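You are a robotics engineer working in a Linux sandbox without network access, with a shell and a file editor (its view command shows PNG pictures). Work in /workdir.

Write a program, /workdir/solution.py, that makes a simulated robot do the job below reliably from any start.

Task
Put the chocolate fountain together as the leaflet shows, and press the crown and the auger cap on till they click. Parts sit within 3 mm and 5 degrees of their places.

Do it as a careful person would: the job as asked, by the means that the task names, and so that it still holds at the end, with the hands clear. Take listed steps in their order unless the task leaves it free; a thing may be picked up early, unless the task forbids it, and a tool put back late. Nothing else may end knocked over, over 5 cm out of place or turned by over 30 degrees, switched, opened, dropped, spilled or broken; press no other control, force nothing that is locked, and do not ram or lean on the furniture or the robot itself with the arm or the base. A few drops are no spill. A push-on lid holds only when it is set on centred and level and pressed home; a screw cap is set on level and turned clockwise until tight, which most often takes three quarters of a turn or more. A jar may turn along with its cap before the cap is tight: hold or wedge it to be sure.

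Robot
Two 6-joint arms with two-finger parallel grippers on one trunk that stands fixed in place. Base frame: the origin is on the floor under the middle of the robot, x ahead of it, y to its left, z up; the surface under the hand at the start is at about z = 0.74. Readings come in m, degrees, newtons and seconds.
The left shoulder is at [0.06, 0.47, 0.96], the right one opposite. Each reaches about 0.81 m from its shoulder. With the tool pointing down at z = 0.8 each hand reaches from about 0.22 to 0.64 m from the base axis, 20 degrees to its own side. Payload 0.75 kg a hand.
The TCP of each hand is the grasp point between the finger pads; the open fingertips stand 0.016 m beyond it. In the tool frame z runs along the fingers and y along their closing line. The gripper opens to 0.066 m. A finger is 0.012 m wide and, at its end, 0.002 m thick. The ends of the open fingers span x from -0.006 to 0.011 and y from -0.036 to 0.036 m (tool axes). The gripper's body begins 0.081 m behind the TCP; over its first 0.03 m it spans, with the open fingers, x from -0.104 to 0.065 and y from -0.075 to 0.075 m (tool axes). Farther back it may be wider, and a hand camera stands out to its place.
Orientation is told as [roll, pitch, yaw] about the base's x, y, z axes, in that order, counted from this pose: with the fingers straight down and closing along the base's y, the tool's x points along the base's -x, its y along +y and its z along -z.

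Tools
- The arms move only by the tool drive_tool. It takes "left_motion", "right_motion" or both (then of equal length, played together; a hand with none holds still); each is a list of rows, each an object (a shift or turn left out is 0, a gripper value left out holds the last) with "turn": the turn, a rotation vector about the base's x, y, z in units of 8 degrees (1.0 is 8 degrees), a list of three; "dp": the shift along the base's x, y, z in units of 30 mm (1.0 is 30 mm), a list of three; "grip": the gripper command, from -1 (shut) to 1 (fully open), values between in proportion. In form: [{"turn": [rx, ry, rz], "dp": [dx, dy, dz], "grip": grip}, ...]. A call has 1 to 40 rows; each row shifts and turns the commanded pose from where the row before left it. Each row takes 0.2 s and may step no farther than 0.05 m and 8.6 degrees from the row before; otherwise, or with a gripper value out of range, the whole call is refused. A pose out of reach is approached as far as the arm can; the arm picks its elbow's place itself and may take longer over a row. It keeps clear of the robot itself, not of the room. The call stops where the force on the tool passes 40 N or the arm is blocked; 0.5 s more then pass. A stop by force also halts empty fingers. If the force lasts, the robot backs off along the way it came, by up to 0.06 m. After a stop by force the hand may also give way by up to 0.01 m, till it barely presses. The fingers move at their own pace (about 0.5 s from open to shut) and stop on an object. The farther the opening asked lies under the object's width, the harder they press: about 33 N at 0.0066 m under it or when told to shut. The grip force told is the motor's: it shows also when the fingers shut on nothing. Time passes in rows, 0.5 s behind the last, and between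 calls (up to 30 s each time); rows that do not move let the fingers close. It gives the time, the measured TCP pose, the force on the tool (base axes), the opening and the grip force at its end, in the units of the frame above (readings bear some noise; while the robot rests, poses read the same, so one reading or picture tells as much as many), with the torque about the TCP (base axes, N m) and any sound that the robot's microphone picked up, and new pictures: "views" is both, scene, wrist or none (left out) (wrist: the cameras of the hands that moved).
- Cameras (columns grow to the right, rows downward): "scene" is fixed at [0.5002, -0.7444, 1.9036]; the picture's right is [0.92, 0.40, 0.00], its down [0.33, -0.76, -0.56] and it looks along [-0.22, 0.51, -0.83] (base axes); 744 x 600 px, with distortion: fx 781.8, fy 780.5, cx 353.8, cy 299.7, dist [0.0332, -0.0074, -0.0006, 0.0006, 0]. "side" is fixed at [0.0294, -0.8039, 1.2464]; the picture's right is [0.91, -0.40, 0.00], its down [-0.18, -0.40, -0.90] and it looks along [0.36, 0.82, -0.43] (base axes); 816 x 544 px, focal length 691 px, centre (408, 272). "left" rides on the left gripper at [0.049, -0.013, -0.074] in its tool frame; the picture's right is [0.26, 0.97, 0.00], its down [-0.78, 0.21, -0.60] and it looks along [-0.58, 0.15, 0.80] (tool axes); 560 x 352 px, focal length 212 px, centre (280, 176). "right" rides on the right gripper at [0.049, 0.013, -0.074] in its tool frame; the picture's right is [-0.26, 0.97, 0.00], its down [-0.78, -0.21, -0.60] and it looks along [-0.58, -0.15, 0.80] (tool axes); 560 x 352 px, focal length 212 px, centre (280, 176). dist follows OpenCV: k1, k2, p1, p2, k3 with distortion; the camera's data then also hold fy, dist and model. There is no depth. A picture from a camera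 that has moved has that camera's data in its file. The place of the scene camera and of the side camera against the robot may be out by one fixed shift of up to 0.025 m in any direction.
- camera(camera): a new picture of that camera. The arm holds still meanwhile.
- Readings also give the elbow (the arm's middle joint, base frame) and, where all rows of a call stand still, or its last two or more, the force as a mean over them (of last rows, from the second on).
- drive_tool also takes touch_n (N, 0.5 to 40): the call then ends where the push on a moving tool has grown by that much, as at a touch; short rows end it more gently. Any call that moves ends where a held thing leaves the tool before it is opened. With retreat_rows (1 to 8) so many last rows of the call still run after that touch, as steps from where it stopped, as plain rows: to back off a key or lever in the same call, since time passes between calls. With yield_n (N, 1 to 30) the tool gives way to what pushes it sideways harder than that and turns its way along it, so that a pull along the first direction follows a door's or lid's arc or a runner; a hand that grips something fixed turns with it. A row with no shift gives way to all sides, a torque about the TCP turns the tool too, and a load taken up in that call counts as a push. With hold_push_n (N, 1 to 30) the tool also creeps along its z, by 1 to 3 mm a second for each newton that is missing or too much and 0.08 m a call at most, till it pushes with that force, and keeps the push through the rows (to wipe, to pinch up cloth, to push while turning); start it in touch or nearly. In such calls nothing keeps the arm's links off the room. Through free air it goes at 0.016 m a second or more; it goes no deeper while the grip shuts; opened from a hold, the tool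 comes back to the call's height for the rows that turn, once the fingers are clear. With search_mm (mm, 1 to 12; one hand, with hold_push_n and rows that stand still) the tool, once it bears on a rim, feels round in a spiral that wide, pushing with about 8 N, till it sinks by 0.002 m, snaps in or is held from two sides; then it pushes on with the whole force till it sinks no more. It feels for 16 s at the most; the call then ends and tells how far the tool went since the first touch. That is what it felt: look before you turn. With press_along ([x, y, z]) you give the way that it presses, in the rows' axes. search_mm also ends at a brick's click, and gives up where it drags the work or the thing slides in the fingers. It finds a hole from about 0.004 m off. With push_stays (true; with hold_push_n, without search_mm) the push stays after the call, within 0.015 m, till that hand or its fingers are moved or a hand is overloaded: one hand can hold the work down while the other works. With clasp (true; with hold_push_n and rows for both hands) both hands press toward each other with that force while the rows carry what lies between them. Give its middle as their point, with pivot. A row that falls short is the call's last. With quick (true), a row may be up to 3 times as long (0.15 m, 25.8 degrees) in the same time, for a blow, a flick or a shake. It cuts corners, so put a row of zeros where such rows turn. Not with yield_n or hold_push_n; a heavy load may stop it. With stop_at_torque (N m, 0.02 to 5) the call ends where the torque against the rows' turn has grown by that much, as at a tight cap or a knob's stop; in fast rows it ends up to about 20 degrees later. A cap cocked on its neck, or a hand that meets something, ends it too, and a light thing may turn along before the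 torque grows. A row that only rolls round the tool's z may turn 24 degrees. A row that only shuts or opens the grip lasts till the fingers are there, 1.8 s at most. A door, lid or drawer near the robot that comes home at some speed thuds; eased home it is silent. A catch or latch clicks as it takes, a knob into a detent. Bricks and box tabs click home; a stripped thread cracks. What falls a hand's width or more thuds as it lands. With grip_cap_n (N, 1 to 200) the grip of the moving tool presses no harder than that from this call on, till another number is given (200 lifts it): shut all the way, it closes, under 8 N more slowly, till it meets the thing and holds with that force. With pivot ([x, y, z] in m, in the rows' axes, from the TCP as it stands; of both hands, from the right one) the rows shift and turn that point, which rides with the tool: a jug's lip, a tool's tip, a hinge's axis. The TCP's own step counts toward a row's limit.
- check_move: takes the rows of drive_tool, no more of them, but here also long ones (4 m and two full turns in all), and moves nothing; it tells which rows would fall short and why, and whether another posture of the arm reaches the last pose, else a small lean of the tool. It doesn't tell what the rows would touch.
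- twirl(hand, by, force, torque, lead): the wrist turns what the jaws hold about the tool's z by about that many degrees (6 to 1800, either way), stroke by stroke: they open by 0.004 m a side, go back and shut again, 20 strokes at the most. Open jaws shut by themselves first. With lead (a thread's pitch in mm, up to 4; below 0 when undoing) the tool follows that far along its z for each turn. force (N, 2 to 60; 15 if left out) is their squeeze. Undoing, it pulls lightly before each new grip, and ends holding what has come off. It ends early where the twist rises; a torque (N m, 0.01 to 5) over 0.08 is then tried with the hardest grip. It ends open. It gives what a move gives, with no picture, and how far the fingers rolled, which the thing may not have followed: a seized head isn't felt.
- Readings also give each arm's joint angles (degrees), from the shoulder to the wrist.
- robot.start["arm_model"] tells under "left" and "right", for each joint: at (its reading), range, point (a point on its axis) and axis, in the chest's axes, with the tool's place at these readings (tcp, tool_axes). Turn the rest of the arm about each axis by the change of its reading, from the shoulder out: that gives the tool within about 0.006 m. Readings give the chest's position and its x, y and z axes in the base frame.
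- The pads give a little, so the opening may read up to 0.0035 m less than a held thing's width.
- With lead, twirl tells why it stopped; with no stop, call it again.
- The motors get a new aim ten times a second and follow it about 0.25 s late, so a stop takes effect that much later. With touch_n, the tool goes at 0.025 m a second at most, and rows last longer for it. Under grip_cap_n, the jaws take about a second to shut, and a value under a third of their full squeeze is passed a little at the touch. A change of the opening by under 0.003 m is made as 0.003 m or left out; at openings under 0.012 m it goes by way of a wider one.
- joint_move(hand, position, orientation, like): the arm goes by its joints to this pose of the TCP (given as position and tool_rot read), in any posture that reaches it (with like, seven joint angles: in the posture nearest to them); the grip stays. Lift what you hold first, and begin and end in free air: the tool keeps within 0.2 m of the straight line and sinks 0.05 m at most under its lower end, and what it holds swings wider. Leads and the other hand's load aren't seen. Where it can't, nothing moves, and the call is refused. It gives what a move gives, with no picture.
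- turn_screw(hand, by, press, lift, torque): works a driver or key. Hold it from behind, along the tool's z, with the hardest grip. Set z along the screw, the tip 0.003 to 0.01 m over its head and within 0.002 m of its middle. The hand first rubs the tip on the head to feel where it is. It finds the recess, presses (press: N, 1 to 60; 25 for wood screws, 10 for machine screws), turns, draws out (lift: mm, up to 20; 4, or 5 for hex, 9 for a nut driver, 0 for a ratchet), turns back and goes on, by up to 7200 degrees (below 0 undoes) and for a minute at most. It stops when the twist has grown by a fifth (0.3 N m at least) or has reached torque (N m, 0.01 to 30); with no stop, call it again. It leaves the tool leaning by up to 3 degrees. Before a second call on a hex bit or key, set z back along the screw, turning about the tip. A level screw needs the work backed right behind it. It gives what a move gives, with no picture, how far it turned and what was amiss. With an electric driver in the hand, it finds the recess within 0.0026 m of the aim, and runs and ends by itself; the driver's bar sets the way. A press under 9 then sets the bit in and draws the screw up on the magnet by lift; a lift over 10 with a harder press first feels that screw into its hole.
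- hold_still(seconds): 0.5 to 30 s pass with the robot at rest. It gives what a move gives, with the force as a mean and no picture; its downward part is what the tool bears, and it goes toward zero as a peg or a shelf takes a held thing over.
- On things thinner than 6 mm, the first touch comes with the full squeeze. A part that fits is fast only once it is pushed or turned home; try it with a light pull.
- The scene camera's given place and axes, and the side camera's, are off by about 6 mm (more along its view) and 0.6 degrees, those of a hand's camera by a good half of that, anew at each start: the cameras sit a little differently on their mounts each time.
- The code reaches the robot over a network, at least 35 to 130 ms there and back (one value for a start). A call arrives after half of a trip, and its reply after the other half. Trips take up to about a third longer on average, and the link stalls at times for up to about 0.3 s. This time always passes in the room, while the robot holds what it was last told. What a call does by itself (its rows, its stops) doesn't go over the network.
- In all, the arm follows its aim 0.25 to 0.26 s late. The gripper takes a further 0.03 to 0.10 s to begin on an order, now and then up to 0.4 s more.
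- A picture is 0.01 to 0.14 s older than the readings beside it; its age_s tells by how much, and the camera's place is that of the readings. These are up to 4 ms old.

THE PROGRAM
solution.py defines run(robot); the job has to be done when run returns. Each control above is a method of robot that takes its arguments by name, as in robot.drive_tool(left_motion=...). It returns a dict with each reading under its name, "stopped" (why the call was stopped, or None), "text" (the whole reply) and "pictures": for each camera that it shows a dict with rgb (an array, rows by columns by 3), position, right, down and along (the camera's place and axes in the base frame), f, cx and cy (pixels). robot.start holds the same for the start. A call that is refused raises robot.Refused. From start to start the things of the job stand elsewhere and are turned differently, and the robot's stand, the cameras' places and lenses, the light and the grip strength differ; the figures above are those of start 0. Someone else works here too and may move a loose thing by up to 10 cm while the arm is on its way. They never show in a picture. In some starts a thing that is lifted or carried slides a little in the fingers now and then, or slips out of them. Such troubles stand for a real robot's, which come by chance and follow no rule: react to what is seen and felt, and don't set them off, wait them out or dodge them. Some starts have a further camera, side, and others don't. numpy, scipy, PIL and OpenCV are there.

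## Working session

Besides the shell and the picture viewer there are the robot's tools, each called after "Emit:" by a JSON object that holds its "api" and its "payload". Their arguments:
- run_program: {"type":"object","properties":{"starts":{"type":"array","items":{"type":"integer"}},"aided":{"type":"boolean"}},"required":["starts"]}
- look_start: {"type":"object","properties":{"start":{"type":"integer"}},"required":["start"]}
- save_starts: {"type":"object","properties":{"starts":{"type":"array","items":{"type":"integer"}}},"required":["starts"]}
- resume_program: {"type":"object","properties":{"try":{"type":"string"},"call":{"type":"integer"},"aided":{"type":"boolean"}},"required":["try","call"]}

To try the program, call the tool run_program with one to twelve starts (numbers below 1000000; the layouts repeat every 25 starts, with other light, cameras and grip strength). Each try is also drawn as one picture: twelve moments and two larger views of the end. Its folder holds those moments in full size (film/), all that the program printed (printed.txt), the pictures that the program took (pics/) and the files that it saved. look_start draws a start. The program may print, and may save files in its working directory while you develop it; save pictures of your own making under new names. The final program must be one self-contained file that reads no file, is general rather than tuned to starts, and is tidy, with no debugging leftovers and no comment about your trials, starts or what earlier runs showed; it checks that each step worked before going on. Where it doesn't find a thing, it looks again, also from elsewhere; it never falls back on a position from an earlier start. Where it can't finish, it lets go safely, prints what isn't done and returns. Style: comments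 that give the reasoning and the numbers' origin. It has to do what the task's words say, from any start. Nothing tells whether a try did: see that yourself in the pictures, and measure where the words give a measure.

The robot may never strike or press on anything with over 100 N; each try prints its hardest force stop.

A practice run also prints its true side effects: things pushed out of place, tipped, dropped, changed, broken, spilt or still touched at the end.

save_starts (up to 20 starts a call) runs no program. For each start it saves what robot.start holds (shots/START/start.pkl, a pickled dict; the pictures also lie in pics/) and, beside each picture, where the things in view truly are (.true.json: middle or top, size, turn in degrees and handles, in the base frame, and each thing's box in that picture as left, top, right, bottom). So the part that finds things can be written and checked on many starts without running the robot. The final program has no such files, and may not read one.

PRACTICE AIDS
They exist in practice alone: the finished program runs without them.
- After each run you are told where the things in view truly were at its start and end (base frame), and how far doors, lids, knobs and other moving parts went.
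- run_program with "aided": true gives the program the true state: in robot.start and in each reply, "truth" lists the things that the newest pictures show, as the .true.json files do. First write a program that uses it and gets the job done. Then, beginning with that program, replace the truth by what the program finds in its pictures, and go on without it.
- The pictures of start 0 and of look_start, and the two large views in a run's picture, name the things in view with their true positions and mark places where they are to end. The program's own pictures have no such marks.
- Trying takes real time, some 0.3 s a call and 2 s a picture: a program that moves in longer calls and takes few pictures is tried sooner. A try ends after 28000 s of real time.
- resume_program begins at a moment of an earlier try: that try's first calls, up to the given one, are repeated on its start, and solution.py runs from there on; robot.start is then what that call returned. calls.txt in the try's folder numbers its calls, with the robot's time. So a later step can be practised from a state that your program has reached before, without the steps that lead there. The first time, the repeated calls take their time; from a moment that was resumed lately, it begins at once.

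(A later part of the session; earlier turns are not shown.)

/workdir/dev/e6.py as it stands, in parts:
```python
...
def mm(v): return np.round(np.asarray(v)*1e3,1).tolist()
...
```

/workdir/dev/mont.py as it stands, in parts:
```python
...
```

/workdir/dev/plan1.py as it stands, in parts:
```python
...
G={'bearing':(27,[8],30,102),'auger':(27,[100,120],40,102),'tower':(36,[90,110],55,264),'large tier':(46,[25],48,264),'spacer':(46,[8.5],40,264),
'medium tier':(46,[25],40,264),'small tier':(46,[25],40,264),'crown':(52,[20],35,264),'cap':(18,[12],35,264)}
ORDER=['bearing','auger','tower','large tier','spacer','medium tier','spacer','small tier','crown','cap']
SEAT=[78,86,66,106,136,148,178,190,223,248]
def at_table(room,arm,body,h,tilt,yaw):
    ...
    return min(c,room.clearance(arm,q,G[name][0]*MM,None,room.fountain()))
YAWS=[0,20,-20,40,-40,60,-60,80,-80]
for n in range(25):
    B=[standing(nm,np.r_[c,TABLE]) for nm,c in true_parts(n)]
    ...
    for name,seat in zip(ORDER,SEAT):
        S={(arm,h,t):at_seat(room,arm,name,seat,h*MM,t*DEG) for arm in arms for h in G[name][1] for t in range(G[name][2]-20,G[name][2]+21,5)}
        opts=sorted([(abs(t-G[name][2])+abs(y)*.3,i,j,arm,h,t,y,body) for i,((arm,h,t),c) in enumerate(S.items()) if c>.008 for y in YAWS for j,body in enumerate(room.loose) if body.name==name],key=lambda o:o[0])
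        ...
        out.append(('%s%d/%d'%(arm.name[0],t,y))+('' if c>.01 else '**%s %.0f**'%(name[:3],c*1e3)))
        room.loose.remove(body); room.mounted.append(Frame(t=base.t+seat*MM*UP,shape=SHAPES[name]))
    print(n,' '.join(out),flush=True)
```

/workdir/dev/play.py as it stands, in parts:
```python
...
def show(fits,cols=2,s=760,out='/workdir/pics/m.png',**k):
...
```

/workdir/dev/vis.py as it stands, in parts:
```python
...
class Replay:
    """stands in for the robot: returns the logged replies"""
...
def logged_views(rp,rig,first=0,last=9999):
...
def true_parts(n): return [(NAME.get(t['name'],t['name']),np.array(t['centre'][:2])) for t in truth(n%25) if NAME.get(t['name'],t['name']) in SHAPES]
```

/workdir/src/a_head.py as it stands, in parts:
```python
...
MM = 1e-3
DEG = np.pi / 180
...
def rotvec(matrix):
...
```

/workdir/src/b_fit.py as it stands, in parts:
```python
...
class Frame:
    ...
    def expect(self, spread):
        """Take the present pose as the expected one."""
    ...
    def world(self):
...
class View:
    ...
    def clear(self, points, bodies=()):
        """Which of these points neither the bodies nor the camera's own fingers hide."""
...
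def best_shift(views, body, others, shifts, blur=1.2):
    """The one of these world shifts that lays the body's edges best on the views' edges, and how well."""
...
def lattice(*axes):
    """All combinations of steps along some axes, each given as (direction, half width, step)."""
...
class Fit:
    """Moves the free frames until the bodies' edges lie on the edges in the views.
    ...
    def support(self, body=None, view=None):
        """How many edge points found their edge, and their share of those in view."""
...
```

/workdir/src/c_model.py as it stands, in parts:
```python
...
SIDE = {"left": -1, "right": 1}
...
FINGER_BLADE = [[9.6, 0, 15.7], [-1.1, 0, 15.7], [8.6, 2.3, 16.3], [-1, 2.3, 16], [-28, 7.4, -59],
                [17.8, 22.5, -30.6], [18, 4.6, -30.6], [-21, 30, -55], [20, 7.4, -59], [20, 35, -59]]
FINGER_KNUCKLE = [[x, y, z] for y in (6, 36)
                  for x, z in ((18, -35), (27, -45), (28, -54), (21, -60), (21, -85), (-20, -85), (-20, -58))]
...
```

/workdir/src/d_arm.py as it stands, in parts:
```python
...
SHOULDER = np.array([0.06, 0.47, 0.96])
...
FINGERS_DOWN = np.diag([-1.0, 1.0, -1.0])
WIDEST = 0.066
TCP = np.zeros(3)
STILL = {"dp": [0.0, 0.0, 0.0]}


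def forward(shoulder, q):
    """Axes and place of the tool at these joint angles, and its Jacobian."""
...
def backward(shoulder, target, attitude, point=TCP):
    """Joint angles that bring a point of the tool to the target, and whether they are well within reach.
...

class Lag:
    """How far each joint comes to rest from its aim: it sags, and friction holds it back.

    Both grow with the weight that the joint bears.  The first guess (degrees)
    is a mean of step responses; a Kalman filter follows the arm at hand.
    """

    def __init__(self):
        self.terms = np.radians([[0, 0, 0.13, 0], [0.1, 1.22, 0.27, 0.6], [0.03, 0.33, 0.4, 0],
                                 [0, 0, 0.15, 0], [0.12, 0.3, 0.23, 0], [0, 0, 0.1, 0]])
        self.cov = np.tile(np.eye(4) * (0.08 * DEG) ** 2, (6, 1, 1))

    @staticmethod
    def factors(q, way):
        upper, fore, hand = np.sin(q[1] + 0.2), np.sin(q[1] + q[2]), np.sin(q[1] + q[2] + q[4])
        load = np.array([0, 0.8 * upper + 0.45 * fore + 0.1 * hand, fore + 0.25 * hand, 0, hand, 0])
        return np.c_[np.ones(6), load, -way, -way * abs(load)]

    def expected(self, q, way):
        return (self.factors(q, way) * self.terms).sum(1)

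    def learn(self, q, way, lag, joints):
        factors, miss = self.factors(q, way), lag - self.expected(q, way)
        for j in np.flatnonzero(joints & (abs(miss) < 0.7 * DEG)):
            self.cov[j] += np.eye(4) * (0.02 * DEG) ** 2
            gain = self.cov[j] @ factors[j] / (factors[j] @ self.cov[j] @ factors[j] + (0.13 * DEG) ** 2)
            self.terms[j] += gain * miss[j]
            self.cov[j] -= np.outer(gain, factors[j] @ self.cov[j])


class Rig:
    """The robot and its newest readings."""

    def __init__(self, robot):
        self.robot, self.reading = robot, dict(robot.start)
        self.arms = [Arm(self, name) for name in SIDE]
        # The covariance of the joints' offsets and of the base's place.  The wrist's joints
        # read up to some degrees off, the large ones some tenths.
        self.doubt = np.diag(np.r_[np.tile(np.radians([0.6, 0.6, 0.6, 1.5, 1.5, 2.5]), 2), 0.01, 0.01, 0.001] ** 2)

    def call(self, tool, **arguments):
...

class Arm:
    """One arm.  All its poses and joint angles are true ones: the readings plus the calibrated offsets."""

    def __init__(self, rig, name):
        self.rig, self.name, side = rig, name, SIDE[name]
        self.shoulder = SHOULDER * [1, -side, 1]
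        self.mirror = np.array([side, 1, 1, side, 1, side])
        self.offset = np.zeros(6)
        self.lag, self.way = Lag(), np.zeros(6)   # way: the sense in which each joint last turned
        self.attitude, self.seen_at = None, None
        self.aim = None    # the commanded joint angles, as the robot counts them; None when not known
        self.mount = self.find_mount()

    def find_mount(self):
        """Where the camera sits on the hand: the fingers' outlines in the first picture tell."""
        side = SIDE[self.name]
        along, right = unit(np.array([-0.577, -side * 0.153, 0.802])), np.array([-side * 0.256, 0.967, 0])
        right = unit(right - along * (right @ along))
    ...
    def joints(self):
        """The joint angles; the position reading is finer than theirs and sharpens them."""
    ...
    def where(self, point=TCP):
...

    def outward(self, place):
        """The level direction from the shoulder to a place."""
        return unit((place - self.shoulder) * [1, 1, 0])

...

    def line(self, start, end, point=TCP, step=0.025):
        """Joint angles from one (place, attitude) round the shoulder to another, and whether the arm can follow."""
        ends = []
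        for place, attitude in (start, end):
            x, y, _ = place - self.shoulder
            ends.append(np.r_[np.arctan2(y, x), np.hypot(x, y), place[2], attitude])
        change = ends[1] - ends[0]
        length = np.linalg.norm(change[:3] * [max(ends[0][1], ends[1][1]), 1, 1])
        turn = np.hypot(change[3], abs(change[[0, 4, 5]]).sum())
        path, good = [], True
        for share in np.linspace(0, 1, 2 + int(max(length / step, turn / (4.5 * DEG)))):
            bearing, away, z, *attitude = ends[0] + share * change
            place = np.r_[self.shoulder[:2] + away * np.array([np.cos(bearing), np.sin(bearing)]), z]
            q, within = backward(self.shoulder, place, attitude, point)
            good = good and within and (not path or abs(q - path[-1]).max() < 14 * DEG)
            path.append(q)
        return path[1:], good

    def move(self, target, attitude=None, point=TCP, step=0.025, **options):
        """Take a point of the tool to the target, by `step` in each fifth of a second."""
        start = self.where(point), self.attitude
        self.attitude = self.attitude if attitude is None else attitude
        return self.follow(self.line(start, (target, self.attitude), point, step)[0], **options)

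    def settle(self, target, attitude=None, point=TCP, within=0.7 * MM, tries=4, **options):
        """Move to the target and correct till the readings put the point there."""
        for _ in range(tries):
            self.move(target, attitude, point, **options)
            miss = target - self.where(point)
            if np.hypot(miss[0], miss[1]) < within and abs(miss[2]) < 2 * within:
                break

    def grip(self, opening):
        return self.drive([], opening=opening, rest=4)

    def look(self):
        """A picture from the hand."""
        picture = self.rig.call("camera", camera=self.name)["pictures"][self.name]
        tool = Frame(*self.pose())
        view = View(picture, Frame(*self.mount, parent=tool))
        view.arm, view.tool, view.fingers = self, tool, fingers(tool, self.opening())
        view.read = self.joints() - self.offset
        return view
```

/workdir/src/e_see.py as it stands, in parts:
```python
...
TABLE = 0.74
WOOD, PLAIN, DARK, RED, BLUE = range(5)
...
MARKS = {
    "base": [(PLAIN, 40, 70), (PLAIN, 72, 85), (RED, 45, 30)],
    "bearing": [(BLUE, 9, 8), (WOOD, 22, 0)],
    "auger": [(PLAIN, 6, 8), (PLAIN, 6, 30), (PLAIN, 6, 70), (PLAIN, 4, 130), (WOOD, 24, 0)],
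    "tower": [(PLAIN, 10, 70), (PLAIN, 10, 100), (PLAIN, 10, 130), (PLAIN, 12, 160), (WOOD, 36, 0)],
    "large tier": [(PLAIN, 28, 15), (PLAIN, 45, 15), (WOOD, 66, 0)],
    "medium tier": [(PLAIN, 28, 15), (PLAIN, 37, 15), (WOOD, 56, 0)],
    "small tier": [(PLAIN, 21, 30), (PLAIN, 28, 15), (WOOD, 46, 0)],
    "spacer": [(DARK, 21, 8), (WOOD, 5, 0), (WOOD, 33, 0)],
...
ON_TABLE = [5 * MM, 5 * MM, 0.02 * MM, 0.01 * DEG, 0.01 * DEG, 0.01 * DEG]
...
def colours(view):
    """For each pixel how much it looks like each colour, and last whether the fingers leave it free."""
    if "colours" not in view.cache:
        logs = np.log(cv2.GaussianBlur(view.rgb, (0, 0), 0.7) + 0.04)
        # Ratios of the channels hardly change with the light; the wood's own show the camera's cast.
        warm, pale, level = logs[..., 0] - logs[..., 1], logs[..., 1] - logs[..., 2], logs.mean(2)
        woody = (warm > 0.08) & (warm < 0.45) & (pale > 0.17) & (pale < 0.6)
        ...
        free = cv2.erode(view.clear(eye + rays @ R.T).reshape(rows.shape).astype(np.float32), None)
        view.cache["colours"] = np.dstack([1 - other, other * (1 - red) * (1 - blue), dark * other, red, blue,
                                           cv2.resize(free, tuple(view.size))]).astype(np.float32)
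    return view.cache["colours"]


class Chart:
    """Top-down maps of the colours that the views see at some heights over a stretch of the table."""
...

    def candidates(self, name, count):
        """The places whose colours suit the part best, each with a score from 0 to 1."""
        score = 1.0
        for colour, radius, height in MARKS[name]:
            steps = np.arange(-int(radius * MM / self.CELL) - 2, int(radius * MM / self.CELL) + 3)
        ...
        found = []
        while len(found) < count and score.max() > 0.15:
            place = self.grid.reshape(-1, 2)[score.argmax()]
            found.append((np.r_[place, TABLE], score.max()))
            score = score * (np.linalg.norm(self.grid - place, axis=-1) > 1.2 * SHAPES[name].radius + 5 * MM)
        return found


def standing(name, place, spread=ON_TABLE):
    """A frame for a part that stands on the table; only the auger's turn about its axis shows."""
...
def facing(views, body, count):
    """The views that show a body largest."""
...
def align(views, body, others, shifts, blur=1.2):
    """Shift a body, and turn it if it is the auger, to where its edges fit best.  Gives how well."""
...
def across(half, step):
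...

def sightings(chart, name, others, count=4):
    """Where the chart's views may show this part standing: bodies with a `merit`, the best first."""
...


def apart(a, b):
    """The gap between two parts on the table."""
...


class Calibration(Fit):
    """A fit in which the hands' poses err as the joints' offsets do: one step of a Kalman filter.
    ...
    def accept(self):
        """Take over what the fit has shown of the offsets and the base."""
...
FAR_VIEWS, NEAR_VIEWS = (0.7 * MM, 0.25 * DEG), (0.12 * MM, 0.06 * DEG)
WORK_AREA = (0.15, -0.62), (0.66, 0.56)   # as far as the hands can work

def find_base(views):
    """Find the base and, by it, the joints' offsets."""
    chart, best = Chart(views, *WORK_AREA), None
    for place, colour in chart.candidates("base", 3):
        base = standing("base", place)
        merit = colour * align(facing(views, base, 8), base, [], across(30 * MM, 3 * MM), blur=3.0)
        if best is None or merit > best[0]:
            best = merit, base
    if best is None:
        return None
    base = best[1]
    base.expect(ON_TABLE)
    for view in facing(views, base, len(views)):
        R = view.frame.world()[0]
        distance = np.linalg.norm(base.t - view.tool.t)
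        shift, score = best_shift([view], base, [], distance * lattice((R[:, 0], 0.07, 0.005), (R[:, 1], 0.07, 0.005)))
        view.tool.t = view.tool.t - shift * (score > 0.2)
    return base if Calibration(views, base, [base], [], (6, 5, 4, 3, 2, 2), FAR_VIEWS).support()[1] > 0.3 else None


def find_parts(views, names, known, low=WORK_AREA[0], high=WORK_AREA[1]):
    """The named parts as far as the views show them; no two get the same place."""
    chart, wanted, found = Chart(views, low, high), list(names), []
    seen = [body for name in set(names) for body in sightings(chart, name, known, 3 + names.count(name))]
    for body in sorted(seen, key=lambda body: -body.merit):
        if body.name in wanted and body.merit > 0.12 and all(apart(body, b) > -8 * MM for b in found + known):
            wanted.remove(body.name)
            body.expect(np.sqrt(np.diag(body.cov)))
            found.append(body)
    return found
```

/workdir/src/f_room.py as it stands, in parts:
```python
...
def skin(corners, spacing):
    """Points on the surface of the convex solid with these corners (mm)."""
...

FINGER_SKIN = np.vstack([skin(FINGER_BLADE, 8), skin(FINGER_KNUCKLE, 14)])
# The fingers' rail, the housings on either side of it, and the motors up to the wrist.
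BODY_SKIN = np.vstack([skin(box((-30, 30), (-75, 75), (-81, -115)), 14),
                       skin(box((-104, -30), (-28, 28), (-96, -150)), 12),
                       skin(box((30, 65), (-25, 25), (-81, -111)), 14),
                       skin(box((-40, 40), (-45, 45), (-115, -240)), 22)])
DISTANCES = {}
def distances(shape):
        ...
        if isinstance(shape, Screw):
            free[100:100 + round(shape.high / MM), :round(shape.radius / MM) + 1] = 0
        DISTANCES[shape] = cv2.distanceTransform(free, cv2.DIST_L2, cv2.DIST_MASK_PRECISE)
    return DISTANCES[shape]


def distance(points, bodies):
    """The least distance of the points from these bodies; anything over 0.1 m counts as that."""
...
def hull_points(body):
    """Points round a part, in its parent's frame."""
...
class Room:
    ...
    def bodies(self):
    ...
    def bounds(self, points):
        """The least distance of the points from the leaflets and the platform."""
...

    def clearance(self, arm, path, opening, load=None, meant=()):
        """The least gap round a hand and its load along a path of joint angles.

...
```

```bash
cd /workdir && python - <<'EOF'
s=open('src/e_see.py').read()
s=s.replace('''"tower": [(PLAIN, 10, 70), (PLAIN, 10, 100), (PLAIN, 10, 130), (PLAIN, 12, 160), (WOOD, 36, 0)],''','''"tower": [(DARK, 8, 168), (PLAIN, 20, 40), (WOOD, 36, 0)],''')
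s=s.replace('''np.dstack([1 - other, other * (1 - red) * (1 - blue), dark * other, red, blue,
                                           cv2.resize(free, tuple(view.size))]).astype(np.float32)''','''np.dstack([(1 - other) * (1 - dark), other * (1 - red) * (1 - blue) * (1 - dark), dark,
                                           red, blue, cv2.resize(free, tuple(view.size))]).astype(np.float32)''')
s=s.replace('''    def candidates(self, name, count):
        """The places whose colours suit the part best, each with a score from 0 to 1."""
        score = 1.0
''','''    def candidates(self, name, count, taken=()):
        """The places, clear of the bodies `taken`, whose colours suit the part best."""
        score = np.ones(self.grid.shape[:2])
        for body in taken:
            score *= np.linalg.norm(self.grid - body.t[:2], axis=-1) > body.shape.radius + 0.5 * SHAPES[name].radius
''')
s=s.replace('''        while len(found) < count and score.max() > 0.15:
            place = self.grid.reshape(-1, 2)[score.argmax()]
            found.append((np.r_[place, TABLE], score.max()))
''','''        while len(found) < count and score.max() > 0.1:
            place = self.grid.reshape(-1, 2)[score.argmax()]
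            found.append(np.r_[place, TABLE])
''')
i=s.index("def sightings("); j=s.index("def apart(")
s=s[:i]+'''def sighting(views, name, place, others, within):
    """A part standing near this place, fitted to the views.  Its `merit` is the share of its edges that they show."""
    body = standing(name, place)
    views = facing(views, body, 5)
    align(views, body, others, across(within, max(1.5 * MM, within / 10)))
    body.expect(body.cov)
    fit = Fit(views, [body], others, (3, 2, 1.5))
    found, share = fit.support()
    body.merit = share * found / (found + 6)   # a few points may match by chance
    return body


'''+s[j:]
i=s.index("def find_base(")
s=s[:i]+'''def find_base(views):
    """Find the base, and shift the views so that they agree on it."""
    best, base = 0, None
    for place in Chart(views, *WORK_AREA).candidates("base", 10):
        body = standing("base", place)
        score = align(facing(views, body, 8), body, [], across(24 * MM, 4 * MM), blur=3.0)
        if score > best:
            best, base = score, body
    if base is None:
        return None
    base.expect(ON_TABLE)
    for view in facing(views, base, len(views)):
        R = view.frame.world()[0]
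        # The wrist's offsets turn a view by up to 0.12 rad.
        shifts = np.linalg.norm(base.t - view.tool.t) * lattice((R[:, 0], 0.12, 0.006), (R[:, 1], 0.12, 0.006))
        shift, score = best_shift([view], base, [], shifts)
        view.tool.t = view.tool.t - shift * (score > 0.27)
    return base if Calibration(views, base, [base], [], (6, 5, 4, 3, 2, 2), FAR_VIEWS).support()[1] > 0.3 else None


def find_parts(views, names, known, least=0.3):
    """The named parts as far as the views show them; no two get the same place."""
    chart, wanted, found = Chart(views, *WORK_AREA), list(names), []
    for count in (3, 12):
        seen = [sighting(views, name, place, known + found, 5 * MM + 0.2 * SHAPES[name].radius)
                for name in SHAPES if name in wanted for place in chart.candidates(name, count, known + found)]
        for body in sorted(seen, key=lambda body: -body.merit):
            if body.name in wanted and body.merit > least and all(apart(body, b) > -8 * MM for b in found + known):
                wanted.remove(body.name)
                found.append(body)
    return found


'''
open('src/e_see.py','w').write(s)
EOF
cd dev; cat > det1.py <<'EOF'
from vis import *
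import time
ORDER=['bearing','auger','tower','large tier','spacer','medium tier','spacer','small tier','crown','cap']
_s=sighting; SEEN=[]
def sighting(*a): b=_s(*a); SEEN.append(b); return b
for name in sys.argv[1:]:
    rp=Replay(name); rig=Rig(rp); V=logged_views(rp,rig,0,40)[:14]; t0=time.time(); T=true_parts(rp.n)
    base=find_base(V); t1=time.time()
    if base is None: print(name,'NO BASE'); continue
    def err(b): return min(np.linalg.norm(b.t[:2]-c) for n,c in T if n==b.name)*1e3
    def rep(P): return ' '.join('%s %.0f/%.2f'%(b.name[:3],err(b),b.merit) for b in P)+' | false '+' '.join('%s %.2f'%(b.name[:3],b.merit) for b in sorted(SEEN,key=lambda b:-b.merit) if err(b)>15 and b.merit>.2)
    SEEN.clear(); P=find_parts(V,ORDER,[base],.25); t2=time.time(); print(name,len(P),rep(P))
    for b in P: b.expect(b.cov)
    Calibration(V,base,[base]+P,[],(6,5,4,3,2),FAR_VIEWS); t3=time.time()
    SEEN.clear(); P=find_parts(V,ORDER,[base]); t4=time.time()
    f=Calibration(V,base,[base]+P,[],(3,2,1.5),FAR_VIEWS); f.accept()
    print('   ',len(P),'base %.1f'%err(base),rep(P),'t',np.diff([t0,t1,t2,t3,t4]).round(1),flush=True)
EOF
export OMP_NUM_THREADS=1 OPENBLAS_NUM_THREADS=1; python det1.py 008_start{0,1,2} 009_start{3,5,6,9} > /tmp/a.txt & python det1.py 009_start{10,11,15,17,19,21,22,23} > /tmp/b.txt; wait; cat /tmp/a.txt /tmp/b.txt
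```

```text
008_start0 10 lar 1/0.75 tow 2/0.70 spa 0/0.69 cro 1/0.69 med 1/0.61 cap 2/0.59 sma 1/0.59 spa 1/0.59 aug 1/0.57 bea 1/0.46 | false 
    10 base 1.2 lar 1/0.80 cro 2/0.73 cap 2/0.72 tow 2/0.72 sma 2/0.70 spa 0/0.69 med 1/0.69 aug 1/0.60 spa 1/0.59 bea 1/0.59 | false  t [2.2 2.5 1.2 2.4]
008_start1 10 lar 17/0.54 bea 11/0.54 cap 4/0.51 med 15/0.50 sma 3/0.50 tow 5/0.48 spa 4/0.45 spa 18/0.41 cro 21/0.39 aug 8/0.44 | false 
    10 base 6.3 sma 4/0.70 tow 4/0.68 bea 6/0.67 cap 4/0.61 spa 10/0.61 lar 9/0.61 med 9/0.60 cro 11/0.54 spa 5/0.54 aug 6/0.54 | false  t [1.9 3.7 1.2 3.6]
008_start2 10 med 1/0.83 sma 1/0.82 lar 2/0.79 bea 1/0.74 tow 1/0.74 spa 1/0.72 spa 1/0.70 cro 2/0.68 cap 1/0.65 aug 1/0.69 | false 
    10 base 0.7 bea 1/0.87 tow 2/0.86 med 0/0.84 sma 1/0.84 lar 1/0.79 spa 1/0.75 spa 1/0.72 cro 0/0.68 cap 1/0.66 aug 1/0.69 | false  t [2.1 3.5 1.2 3.5]
009_start3 10 sma 5/0.81 spa 6/0.81 med 6/0.79 tow 5/0.77 bea 6/0.76 cap 5/0.75 lar 7/0.75 spa 6/0.74 cro 9/0.69 aug 6/0.67 | false 
    10 base 7.6 sma 6/0.84 med 8/0.83 spa 7/0.83 bea 8/0.81 tow 6/0.81 cap 6/0.79 lar 8/0.77 spa 7/0.76 cro 10/0.71 aug 8/0.68 | false  t [2.  2.5 1.2 2.4]
009_start5 10 lar 9/0.66 med 7/0.63 spa 9/0.56 sma 12/0.53 cro 9/0.52 cap 7/0.51 bea 12/0.46 spa 10/0.39 tow 12/0.38 aug 8/0.55 | false 
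    10 base 7.5 lar 9/0.79 spa 9/0.76 bea 7/0.74 med 10/0.71 cap 7/0.70 sma 6/0.69 cro 8/0.67 tow 6/0.67 aug 7/0.62 spa 5/0.57 | false  t [1.9 3.7 1.1 2.5]
009_start6 10 med 4/0.83 lar 5/0.80 bea 4/0.79 spa 4/0.76 cap 5/0.76 cro 4/0.73 sma 6/0.72 tow 6/0.72 spa 5/0.71 aug 524/0.27 | false 
    9 base 3.9 lar 4/0.87 med 4/0.86 sma 5/0.84 bea 4/0.84 tow 5/0.82 spa 3/0.79 cro 3/0.78 cap 4/0.78 spa 4/0.73 | false  t [2.  3.6 1.1 3.7]
009_start9 9 lar 4/0.76 med 4/0.72 cro 4/0.67 spa 4/0.66 cap 3/0.64 bea 3/0.60 spa 2/0.55 sma 2/0.48 tow 3/0.40 | false 
    10 base 1.6 tow 2/0.81 bea 1/0.80 lar 4/0.80 med 4/0.80 cap 2/0.76 cro 4/0.75 spa 4/0.74 sma 3/0.74 spa 1/0.66 aug 0/0.66 | false  t [1.9 3.7 0.9 3.7]
009_start10 9 lar 2/0.81 cap 2/0.80 bea 2/0.79 cro 2/0.77 med 1/0.75 spa 2/0.73 sma 2/0.71 tow 2/0.62 spa 2/0.48 | false 
    9 base 2.1 sma 2/0.85 bea 1/0.84 lar 2/0.84 med 1/0.81 cap 2/0.80 tow 2/0.79 cro 1/0.79 spa 3/0.77 spa 1/0.76 | false  t [2.2 3.7 1.  3.6]
009_start11 10 tow 6/0.79 sma 6/0.77 bea 4/0.74 lar 5/0.71 cap 4/0.65 med 5/0.65 cro 7/0.60 spa 1/0.60 spa 3/0.59 aug 5/0.59 | false 
    10 base 5.0 sma 6/0.80 tow 6/0.80 bea 4/0.77 med 6/0.77 lar 6/0.73 spa 3/0.71 spa 4/0.70 cap 4/0.70 cro 6/0.69 aug 6/0.59 | false  t [1.9 2.7 1.3 2.6]
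009_start15 10 cap 2/0.78 lar 2/0.74 spa 1/0.66 tow 1/0.65 sma 3/0.65 bea 1/0.64 cro 1/0.61 spa 2/0.56 med 2/0.53 aug 462/0.28 | false 
    9 base 1.1 bea 0/0.85 sma 1/0.84 lar 2/0.82 cro 2/0.80 spa 2/0.79 cap 1/0.79 spa 1/0.75 tow 1/0.73 med 1/0.72 | false  t [1.9 4.  1.2 4. ]
009_start17 10 lar 3/0.82 bea 3/0.81 sma 2/0.79 tow 2/0.78 med 2/0.77 spa 2/0.75 aug 2/0.69 cro 3/0.67 spa 2/0.62 cap 3/0.67 | false 
    10 base 1.4 med 2/0.83 bea 2/0.83 lar 2/0.82 sma 2/0.81 tow 1/0.81 spa 1/0.75 spa 2/0.73 aug 1/0.73 cro 2/0.73 cap 2/0.70 | false  t [2.1 2.8 1.  2.7]
009_start19 9 med 3/0.77 tow 3/0.77 spa 3/0.72 sma 3/0.71 lar 4/0.69 spa 3/0.67 cap 3/0.65 cro 3/0.61 bea 4/0.53 | false 
    9 base 1.7 tow 3/0.83 lar 2/0.80 med 1/0.79 sma 3/0.77 cro 0/0.74 spa 2/0.73 cap 1/0.71 spa 1/0.69 bea 2/0.57 | false  t [2.  3.2 0.9 3.3]
009_start21 9 bea 2/0.66 cap 3/0.64 lar 2/0.59 spa 3/0.58 med 3/0.43 cro 5/0.43 spa 4/0.42 sma 6/0.69 tow 5/0.57 | false 
    9 base 6.4 med 4/0.77 bea 5/0.76 lar 6/0.73 spa 5/0.69 cro 6/0.69 cap 6/0.67 spa 6/0.61 sma 8/0.78 tow 8/0.68 | false  t [1.8 4.4 1.1 4.4]
009_start22 10 spa 5/0.84 lar 5/0.80 cro 5/0.71 med 5/0.69 tow 6/0.67 bea 3/0.66 spa 4/0.64 cap 5/0.51 aug 5/0.64 sma 8/0.60 | false 
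    10 base 4.0 spa 3/0.84 lar 3/0.81 bea 3/0.80 cro 4/0.79 med 4/0.76 tow 4/0.75 spa 3/0.72 cap 4/0.59 sma 4/0.82 aug 4/0.70 | false  t [1.8 4.1 1.4 4.1]
009_start23 9 bea 2/0.75 lar 3/0.73 cap 4/0.72 med 5/0.71 sma 2/0.69 cro 5/0.57 spa 2/0.57 spa 2/0.53 tow 3/0.60 | false 
    9 base 3.5 lar 6/0.88 med 7/0.87 sma 5/0.82 cro 8/0.82 cap 5/0.80 bea 6/0.80 spa 3/0.69 spa 7/0.61 tow 8/0.80 | false  t [1.9 4.1 1.1 4. ]
```

```bash
cd /workdir/dev && cat > t7.py <<'EOF'
from vis import *
VAR=[MARKS['auger'],[(PLAIN,5,12),(WOOD,22,0),(WOOD,30,0)],[(PLAIN,5,12),(PLAIN,5,45),(WOOD,22,0),(WOOD,30,0),(WOOD,40,0),(WOOD,25,30)],[(PLAIN,5,15),(WOOD,20,0),(WOOD,26,0),(WOOD,32,0),(WOOD,22,15)]]
for nm in sys.argv[1:]:
    rp=Replay(nm); rig=Rig(rp); V=logged_views(rp,rig,0,40)[:14]; T=true_parts(rp.n); base=find_base(V)
    P=find_parts(V,['large tier','medium tier','small tier','tower','crown','bearing'],[base],.25)
    Calibration(V,base,[base]+P,[],(6,5,4,3,2),FAR_VIEWS); ch=Chart(V,*WORK_AREA); o=[]
    for v in VAR:
        MARKS['auger']=v; d=[np.linalg.norm(p[:2]-dict(T)['auger']) for p in ch.candidates('auger',60,[base]+P)]; o.append((int(np.argmin(d)),int(min(d)*1e3)))
    print(nm,o,flush=True)
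EOF
export OMP_NUM_THREADS=1 OPENBLAS_NUM_THREADS=1; python t7.py 008_start{0,1,2} 009_start{3,5,6,9} > /tmp/a.txt & python t7.py 009_start{10,11,15,17,19,21,22,23} > /tmp/b.txt; wait; cat /tmp/a.txt /tmp/b.txt
```

```text
008_start0 [(2, 2), (1, 3), (0, 3), (3, 4)]
008_start1 [(9, 10), (0, 8), (0, 10), (0, 9)]
008_start2 [(6, 4), (9, 1), (2, 3), (8, 4)]
009_start3 [(2, 3), (11, 5), (2, 9), (7, 11)]
009_start5 [(0, 10), (0, 8), (0, 10), (0, 10)]
009_start6 [(23, 3), (1, 4), (1, 4), (2, 6)]
009_start9 [(11, 3), (1, 3), (1, 3), (2, 3)]
009_start10 [(36, 2), (2, 0), (0, 2), (2, 3)]
009_start11 [(1, 7), (0, 7), (0, 7), (2, 10)]
009_start15 [(13, 4), (3, 3), (1, 5), (4, 6)]
009_start17 [(0, 4), (1, 0), (0, 2), (2, 2)]
009_start19 [(35, 5), (13, 4), (5, 6), (14, 6)]
009_start21 [(19, 7), (24, 6), (3, 6), (15, 4)]
009_start22 [(9, 4), (0, 2), (0, 4), (0, 4)]
009_start23 [(30, 6), (2, 4), (2, 3), (5, 1)]
```

```bash
cd /workdir && python - <<'EOF'
s=open('src/e_see.py').read()
s=s.replace('''[(PLAIN, 6, 8), (PLAIN, 6, 30), (PLAIN, 6, 70), (PLAIN, 4, 130), (WOOD, 24, 0)],''','''[(PLAIN, 5, 12), (PLAIN, 5, 45), (WOOD, 22, 0), (WOOD, 30, 0), (WOOD, 40, 0), (WOOD, 25, 30)],''')
s=s.replace("for count in (3, 12):","for count in (3, 15):")
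open('src/e_see.py','w').write(s)
p=open('dev/plan1.py').read()
p=p.replace("YAWS=[0,20,-20,40,-40,60,-60,80,-80]","YAWS=[0]+[s*y for y in range(15,166,15) for s in (1,-1)]").replace("range(G[name][2]-20,G[name][2]+21,5)","range(0,76,5)").replace("SEAT=[78,86,66,106,136,148,178,190,223,248]","SEAT=[78,86,66,106,136,148,178,190,225,253]")
p=p.replace("for n in range(25):","for n in (0,2,4,5,6,9,13,14,19,20):")
p=p.replace("        room.loose.remove(body);","""        if c<.01:
            print('   ',n,name,body.t[:2],'base',base.t[:2],'seat tilts',{a.name:[t for (b,h_,t),c_ in S.items() if b is a and c_>.008 and h_==G[name][1][0]][::1][0::100]+[t for (b,h_,t),c_ in S.items() if b is a and c_>.008][-1:] for a in arms},'near',[(b.name,mm(b.t-body.t)) for b in room.loose if 0<np.linalg.norm(b.t-body.t)<.15],'back',room.back.round(3))
            o=sorted([(round(at_table(room,a,body,h*MM,t*DEG,y*DEG)*1e3),a.name[0],t,y) for a in arms for t in range(0,71,10) for y in YAWS])[::-1]; print('       any:',o[:4])
        room.loose.remove(body);""").replace("PAD=np","mm=lambda v:(v[:2]*1e3).round().astype(int).tolist()\nPAD=np")
open('dev/plan2.py','w').write(p)
EOF
cd dev; time python plan2.py
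```

```text
    0 bearing [0.425 0.183] base [0.361 0.009] seat tilts {'left': [0, 75], 'right': [0, 75]} near [('auger', [-66, 4])] back [0.479 0.456]
       any: [(0, 'l', 60, 90), (0, 'l', 60, 75), (0, 'l', 60, 60), (0, 'l', 60, 45)]
0 l40/0**bea 0** l40/0 l25/0 r50/0 r35/0 r30/0 l40/-45 l40/0 r35/0 r35/0
2 l35/30 l40/0 l45/0 r50/0 r40/45 r40/45 r45/30 l40/0 r35/0 r35/0
    4 bearing [0.544 0.274] base [0.444 0.043] seat tilts {'left': [0, 75], 'right': [20, 75]} near [('auger', [-74, -115]), ('tower', [-82, 82]), ('small tier', [-86, -8])] back [0.584 0.575]
       any: [(1, 'l', 40, 15), (0, 'l', 60, 75), (0, 'l', 60, 60), (0, 'l', 60, 45)]
4 l40/15**bea 1** l40/0 l55/0 r50/0 l40/0 r40/0 r40/0 l40/0 r35/0 r35/0
5 l35/0 l40/0 l55/0 r50/0 l45/-45 r25/75 r15/120 r40/0 r35/0 l45/-45
    6 cap [ 0.275 -0.071] base [ 0.383 -0.043] seat tilts {'left': [25, 75], 'right': [5, 75]} near [] back [0.501 0.476]
       any: [(5, 'r', 20, -90), (3, 'r', 30, 0), (3, 'r', 30, -15), (3, 'r', 20, 0)]
6 r5/105 l40/0 l55/0 r50/0 l40/0 r30/0 r25/0 l40/0 r35/0 r25/-15**cap 8**
9 r15/45 r40/0 l55/0 r50/0 l40/0 r30/0 r35/60 l40/0 r35/0 r0/120
    13 spacer [0.231 0.004] base [ 0.383 -0.016] seat tilts {'left': [35, 75], 'right': [35, 75]} near [('cap', [18, -105])] back [0.503 0.476]
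       any: [(15, 'r', 0, 105), (14, 'l', 0, -120), (13, 'l', 0, -105), (12, 'r', 0, 120)]
13 l30/-75 r45/0 l55/0 r50/0 l45/-45**spa 1** r40/45 r15/120 l40/0 r35/0 r35/45
14 l20/0 l40/15 l25/0 r50/0 l40/0 r40/0 r40/0 l40/0 r35/0 r35/0
    19 bearing [0.428 0.197] base [ 0.36  -0.028] seat tilts {'left': [5, 75], 'right': [0, 75]} near [('auger', [-29, -89]), ('tower', [-61, 45])] back [0.493 0.459]
       any: [(0, 'l', 60, 90), (0, 'l', 60, 75), (0, 'l', 60, 60), (0, 'l', 60, 45)]
19 l40/0**bea 0** l40/0 l55/0 r50/0 r40/0 r40/60 l35/0 l40/0 r35/0 r15/105
    20 cap [ 0.243 -0.043] base [0.385 0.   ] seat tilts {'left': [15, 75], 'right': [15, 75]} near [] back [0.486 0.478]
       any: [(15, 'r', 0, 120), (14, 'r', 0, 105), (13, 'r', 0, 135), (12, 'r', 0, 90)]
20 l10/-105 l40/0 l35/0 r50/0 l40/0 r35/60 r40/45 l35/0 r35/0 r20/60**cap 6**
real	0m15.729s
user	0m15.329s
sys	0m0.318s
```

```bash
cd /workdir && cp -r src dev/src_old && python - <<'EOF'
s=open('src/d_arm.py').read()
s=s.replace('''STILL = {"dp": [0.0, 0.0, 0.0]}

''','''

class Trouble(Exception):
    """A step has not worked; the message says what was seen or felt."""

''')
i=s.index("class Lag:"); j=s.index("class Arm:")
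s=s[:i]+'''class Lag:
    """How far each joint comes to rest from its aim: it sags, and friction holds it back.

    Both grow with the weight that the joint bears.  The first guess (degrees)
    is a mean of step responses; a Kalman filter follows the arm at hand.
    """

    SCATTER = np.radians([0.06, 0.1, 0.1, 0.2, 0.2, 0.2])   # of where one and the same move ends

    def __init__(self):
        self.terms = np.radians([[0, 0, 0.13, 0], [0.1, 1.22, 0.27, 0.6], [0.03, 0.33, 0.4, 0],
                                 [0, 0, 0.15, 0], [0.12, 0.3, 0.23, 0], [0, 0, 0.1, 0]])
        self.cov = np.tile(np.eye(4) * (0.08 * DEG) ** 2, (6, 1, 1))

    @staticmethod
    def factors(q, way):
        upper, fore, hand = np.sin(q[1] + 0.2), np.sin(q[1] + q[2]), np.sin(q[1] + q[2] + q[4])
        load = np.array([0, 0.8 * upper + 0.45 * fore + 0.1 * hand, fore + 0.25 * hand, 0, hand, 0])
        return np.c_[np.ones(6), load, -way, -way * abs(load)]

    def expected(self, q, way):
        return (self.factors(q, way) * self.terms).sum(1)

    def learn(self, q, way, lag, joints, travel):
        """Take in the lag of some joints; the farther the arm has come, the less its past counts."""
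        factors, miss = self.factors(q, way), np.clip(lag - self.expected(q, way), -0.8 * DEG, 0.8 * DEG)
        wander = self.SCATTER * (0.45 + min(1, travel / (20 * DEG)))
        for j in range(6):
            self.cov[j] += np.diag(np.r_[wander[j], [0.01 * DEG] * 3] ** 2)
            if joints[j]:
                gain = self.cov[j] @ factors[j] / (factors[j] @ self.cov[j] @ factors[j] + self.SCATTER[j] ** 2)
                self.terms[j] += gain * miss[j]
                self.cov[j] -= np.outer(gain, factors[j] @ self.cov[j])


class Rig:
    """The robot, its newest readings, and how many clicks it has heard."""

    def __init__(self, robot):
        self.robot, self.reading, self.clicks = robot, dict(robot.start), 0
        self.arms = [Arm(self, name) for name in SIDE]
        self.doubt = None   # the covariance of both arms' joint offsets and of the base's place

    def call(self, tool, **arguments):
        try:
            reply = getattr(self.robot, tool)(**arguments)
        except self.robot.Refused as refusal:
            raise Trouble(f"the robot refused a call: {refusal}") from None
        self.reading.update(reply)
        self.clicks += any(word in str(reply.get("heard")) for word in ("snap", "click"))
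        return reply


'''+s[j:]
s=s.replace('''    """One arm.  All its poses and joint angles are true ones: the readings plus the calibrated offsets."""

''','''    """One arm.  All its poses and joint angles are true ones: the readings plus the calibrated offsets."""

    # A fine move begins this far from its end, 12 mm above it, so that friction holds
    # every joint back from the same side each time.
    RUN_UP = np.radians([0.4, -0.8, -0.6, -0.8, 0.7, 0])
    # Turning back by less than a third of a joint's friction isn't worth the jolt.
    LEAST_REVERSAL = np.radians([0.05, 0.28, 0.13, 0.05, 0.08, 0.05])

''')
s=s.replace('''        self.attitude, self.seen_at = None, None
        self.aim = None    # the commanded joint angles, as the robot counts them; None when not known
''','''        self.run = np.zeros(6)                    # and how far it has turned in that sense
        self.goal = self.joints()                 # where the last move was meant to end
        self.aim = self.joints()                  # the commanded joint angles, as the robot counts them
        self.attitude, self.seen_at = np.zeros(3), None
''')
i=s.index("    def outward(self, place):"); j=s.index("    def line(self")
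s=s[:i]+'''    def meant(self, point=TCP):
        """Where the last move was meant to leave a point of the tool, and in what attitude."""
        R, t, _ = forward(self.shoulder, self.goal)
        return t + R @ point, self.attitude

    def swing(self, place, attitude):
        """Go by the joints through free air; after this the robot's aim is known exactly."""
        q = backward(self.shoulder, place, attitude)[0]
        aim = q - self.offset
        R, t, _ = forward(self.shoulder, aim)
        self.rig.call("joint_move", hand=self.name, position=t.tolist(),
                      orientation=Rotation.from_matrix(R @ FINGERS_DOWN).as_euler("xyz", degrees=True).tolist(),
                      like=np.insert(np.degrees(aim * self.mirror), 2, 0).tolist())
        self.aim, self.goal, self.attitude, self.way = aim, q, attitude, np.zeros(6)

    def drive(self, aims, opening=None, rest=0):
        """Send rows that take the aim through these joint angles."""
        R, t, _ = forward(self.shoulder, self.aim)
        rows = []
        for aim in aims:
            next_R, next_t, _ = forward(self.shoulder, aim)
            shift, turn = (next_t - t) / 0.03, rotvec(next_R @ R.T) / (8 * DEG)
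            parts = 1 + int(max(np.linalg.norm(shift) / 1.4, np.linalg.norm(turn)))   # within a row's limits
            rows += [{"dp": (shift / parts).tolist(), "turn": (turn / parts).tolist()} for _ in range(parts)]
            R, t, self.aim = next_R, next_t, aim
        rows += [{"dp": [0.0, 0.0, 0.0]} for _ in range(rest)]
        if opening is not None:
            rows[0]["grip"] = float(np.clip(2 * opening / WIDEST - 1, -1, 1))
        for first in range(0, len(rows), 40):
            reply = self.rig.call("drive_tool", **{self.name + "_motion": rows[first:first + 40]})
            if reply["stopped"]:
                self.goal, self.way = self.joints(), np.zeros(6)
                self.aim = self.goal - self.offset - self.lag.expected(self.goal, self.way)
                raise Trouble(f"the {self.name} arm was stopped: {reply['stopped']}")

    def follow(self, path, opening=None, free=True):
        """Take the joints along a path, aiming ahead of it by what they are going to lag.

        `free` says that the path ends in free air, so that its end shows the lag.
        """
        start, aim, aims = self.goal, self.aim, []
        for q in path:
            change, way = abs(q - self.goal), np.sign(q - self.goal)
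            moves = change > np.where(way == self.way, 0.02 * DEG, self.LEAST_REVERSAL)
            self.run = np.where(moves, np.where(way == self.way, self.run, 0) + change, self.run)
            self.way, self.goal = np.where(moves, way, self.way), np.where(moves, q, self.goal)
            aim = np.where(moves, q - self.offset - self.lag.expected(q, self.way), aim)
            aims.append(aim)
        self.drive(aims, opening)
        if free:
            self.learn(abs(self.goal - start).max())

    def learn(self, travel=0.0):
        """Note how far those joints lag that have just made a steady move."""
        self.lag.learn(self.goal, self.way, self.joints() - self.offset - self.aim, self.run > 0.35 * DEG, travel)
        self.run = np.zeros(6)

'''+s[j:]
i=s.index("    def move(self"); j=s.index("    def look(self)")
s=s[:i]+'''    def move(self, target, attitude=None, point=TCP, step=0.025, **options):
        """Take a point of the tool to the target, by `step` in each fifth of a second."""
        start = self.meant(point)
        self.attitude = self.attitude if attitude is None else attitude
        self.follow(self.line(start, (target, self.attitude), point, step)[0], **options)

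    def settle(self, target, attitude, point, within, opening=None):
        """Come down onto the target, again and again till the readings put the point there."""
        path = self.line(self.meant(point), (target, attitude), point, 0.012)[0]
        self.attitude, end = attitude, path[-1]
        for _ in range(5):
            landing = [end + share * self.RUN_UP for share in (1, 0.7, 0.45, 0.2, 0)]
            self.follow([q + self.RUN_UP for q in path] + landing, opening)
            path, miss = [end], target - self.where(point)
            if np.hypot(miss[0], miss[1]) < within and abs(miss[2]) < within + MM:
                break

    def grip(self, opening):
        self.drive([], opening, rest=4)

'''+s[j:]
open('src/d_arm.py','w').write(s)

s=open('src/f_room.py').read()
s=s.replace('''FINGER_SKIN = np.vstack([skin(FINGER_BLADE, 8), skin(FINGER_KNUCKLE, 14)])
''','''FINGER_SKIN = np.vstack([skin(FINGER_BLADE, 8), skin(FINGER_KNUCKLE, 14)])
''')
s=s.replace('''            free[100:100 + round(shape.high / MM), :round(shape.radius / MM) + 1] = 0
        DISTANCES[shape] = cv2.distanceTransform(free, cv2.DIST_L2, cv2.DIST_MASK_PRECISE)
''','''            free[100:100 + round(shape.high / MM), :round(shape.radius / MM) + 1] = 0
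        DISTANCES[shape] = cv2.distanceTransform(free, cv2.DIST_L2, cv2.DIST_MASK_PRECISE)
''')
i=s.index("    def clearance(self")
s=s[:i]+'''    def clearance(self, arm, path, opening, load=None, held=None, touched=()):
        """The least gap round a hand and its load along a path of joint angles.

        The fingers may touch the body that they are to hold (`held`) and the
        table; their tips may also touch the bodies that are `touched`.
        """
        finger = FINGER_SKIN + [0, opening / 2, 0]
        finger = np.vstack([finger, finger * [1, -1, 1]])
        at_tip = finger[:, 2] > -8 * MM
        tips = np.vstack([finger[at_tip]] + ([hull_points(load)] if load else []))
        poses = [forward(arm.shoulder, q)[:2] for q in path]
        tips, shanks, body = (np.vstack([points @ R.T + t for R, t in poses])
                              for points in (tips, finger[~at_tip], BODY_SKIN))
        others = [b for b in self.bodies() if b is not held]
        return min(distance(tips, [b for b in others if b not in touched]), distance(shanks, others),
                   distance(body, self.bodies()), self.bounds(np.vstack([tips, shanks, body])),
                   body[:, 2].min() - TABLE + 4 * MM)

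    def route(self, arm, start, end, point, opening, load=None):
        """Joint angles from one (place, attitude) up, across and down to another, and their clearance up there."""
        best = None, -1
        for z in np.arange(max(start[0][2], end[0][2]), 1.15, 0.025):
            a, b = np.r_[start[0][:2], z], np.r_[end[0][:2], z]
            # The way across is made without yaw, and with less tilt where the arm is too cramped for it.
            for keep in ([1, 1, 0], [0.5, 1, 0]):
                stops = [start, (a, start[1]), (a, start[1] * keep), (b, end[1] * keep), (b, end[1]), end]
                legs = [arm.line(p, q, point) for p, q in zip(stops, stops[1:])]
                if all(good for _, good in legs):
                    clearance = self.clearance(arm, sum((path for path, _ in legs[1:4]), []), opening, load)
                    if clearance > best[1] + MM:
                        best = sum((path for path, _ in legs), []), clearance
                    break
            if best[1] > 25 * MM:
                break
        return best


'''
open('src/f_room.py','w').write(s)
EOF
cat > dev/t8.py <<'EOF'
from vis import *
sh=SHOULDER*[1,-1,1]
for tilt in (20,30,40,50,60):
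    print(tilt,[(z,[round(r,2) for r in np.arange(.1,.85,.01) if backward(sh,sh*[1,1,0]+[r,0,z],np.radians([tilt,0,0]),np.array([4.3,0,11])*MM)[1]][::1][0::99]+[round(r,2) for r in np.arange(.1,.85,.01) if backward(sh,sh*[1,1,0]+[r,0,z],np.radians([tilt,0,0]),np.array([4.3,0,11])*MM)[1]][-1:]) for z in (.75,.85,1.0,1.05,1.12)])
EOF
cd dev; python t8.py | sed 's/np.float64//g;s/[()]//g'
```

```text
20 [0.75, [0.2, 0.65], 0.85, [0.2, 0.65], 1.0, [0.2, 0.61], 1.05, [0.2, 0.58], 1.12, [0.2, 0.54]]
30 [0.75, [0.24, 0.68], 0.85, [0.24, 0.69], 1.0, [0.24, 0.65], 1.05, [0.24, 0.62], 1.12, [0.24, 0.58]]
40 [0.75, [0.27, 0.7], 0.85, [0.27, 0.72], 1.0, [0.27, 0.68], 1.05, [0.27, 0.66], 1.12, [0.27, 0.62]]
50 [0.75, [0.29, 0.72], 0.85, [0.29, 0.75], 1.0, [0.29, 0.72], 1.05, [0.29, 0.7], 1.12, [0.29, 0.67]]
60 [0.75, [0.32, 0.72], 0.85, [0.32, 0.77], 1.0, [0.32, 0.75], 1.05, [0.32, 0.73], 1.12, [0.32, 0.7]]
```

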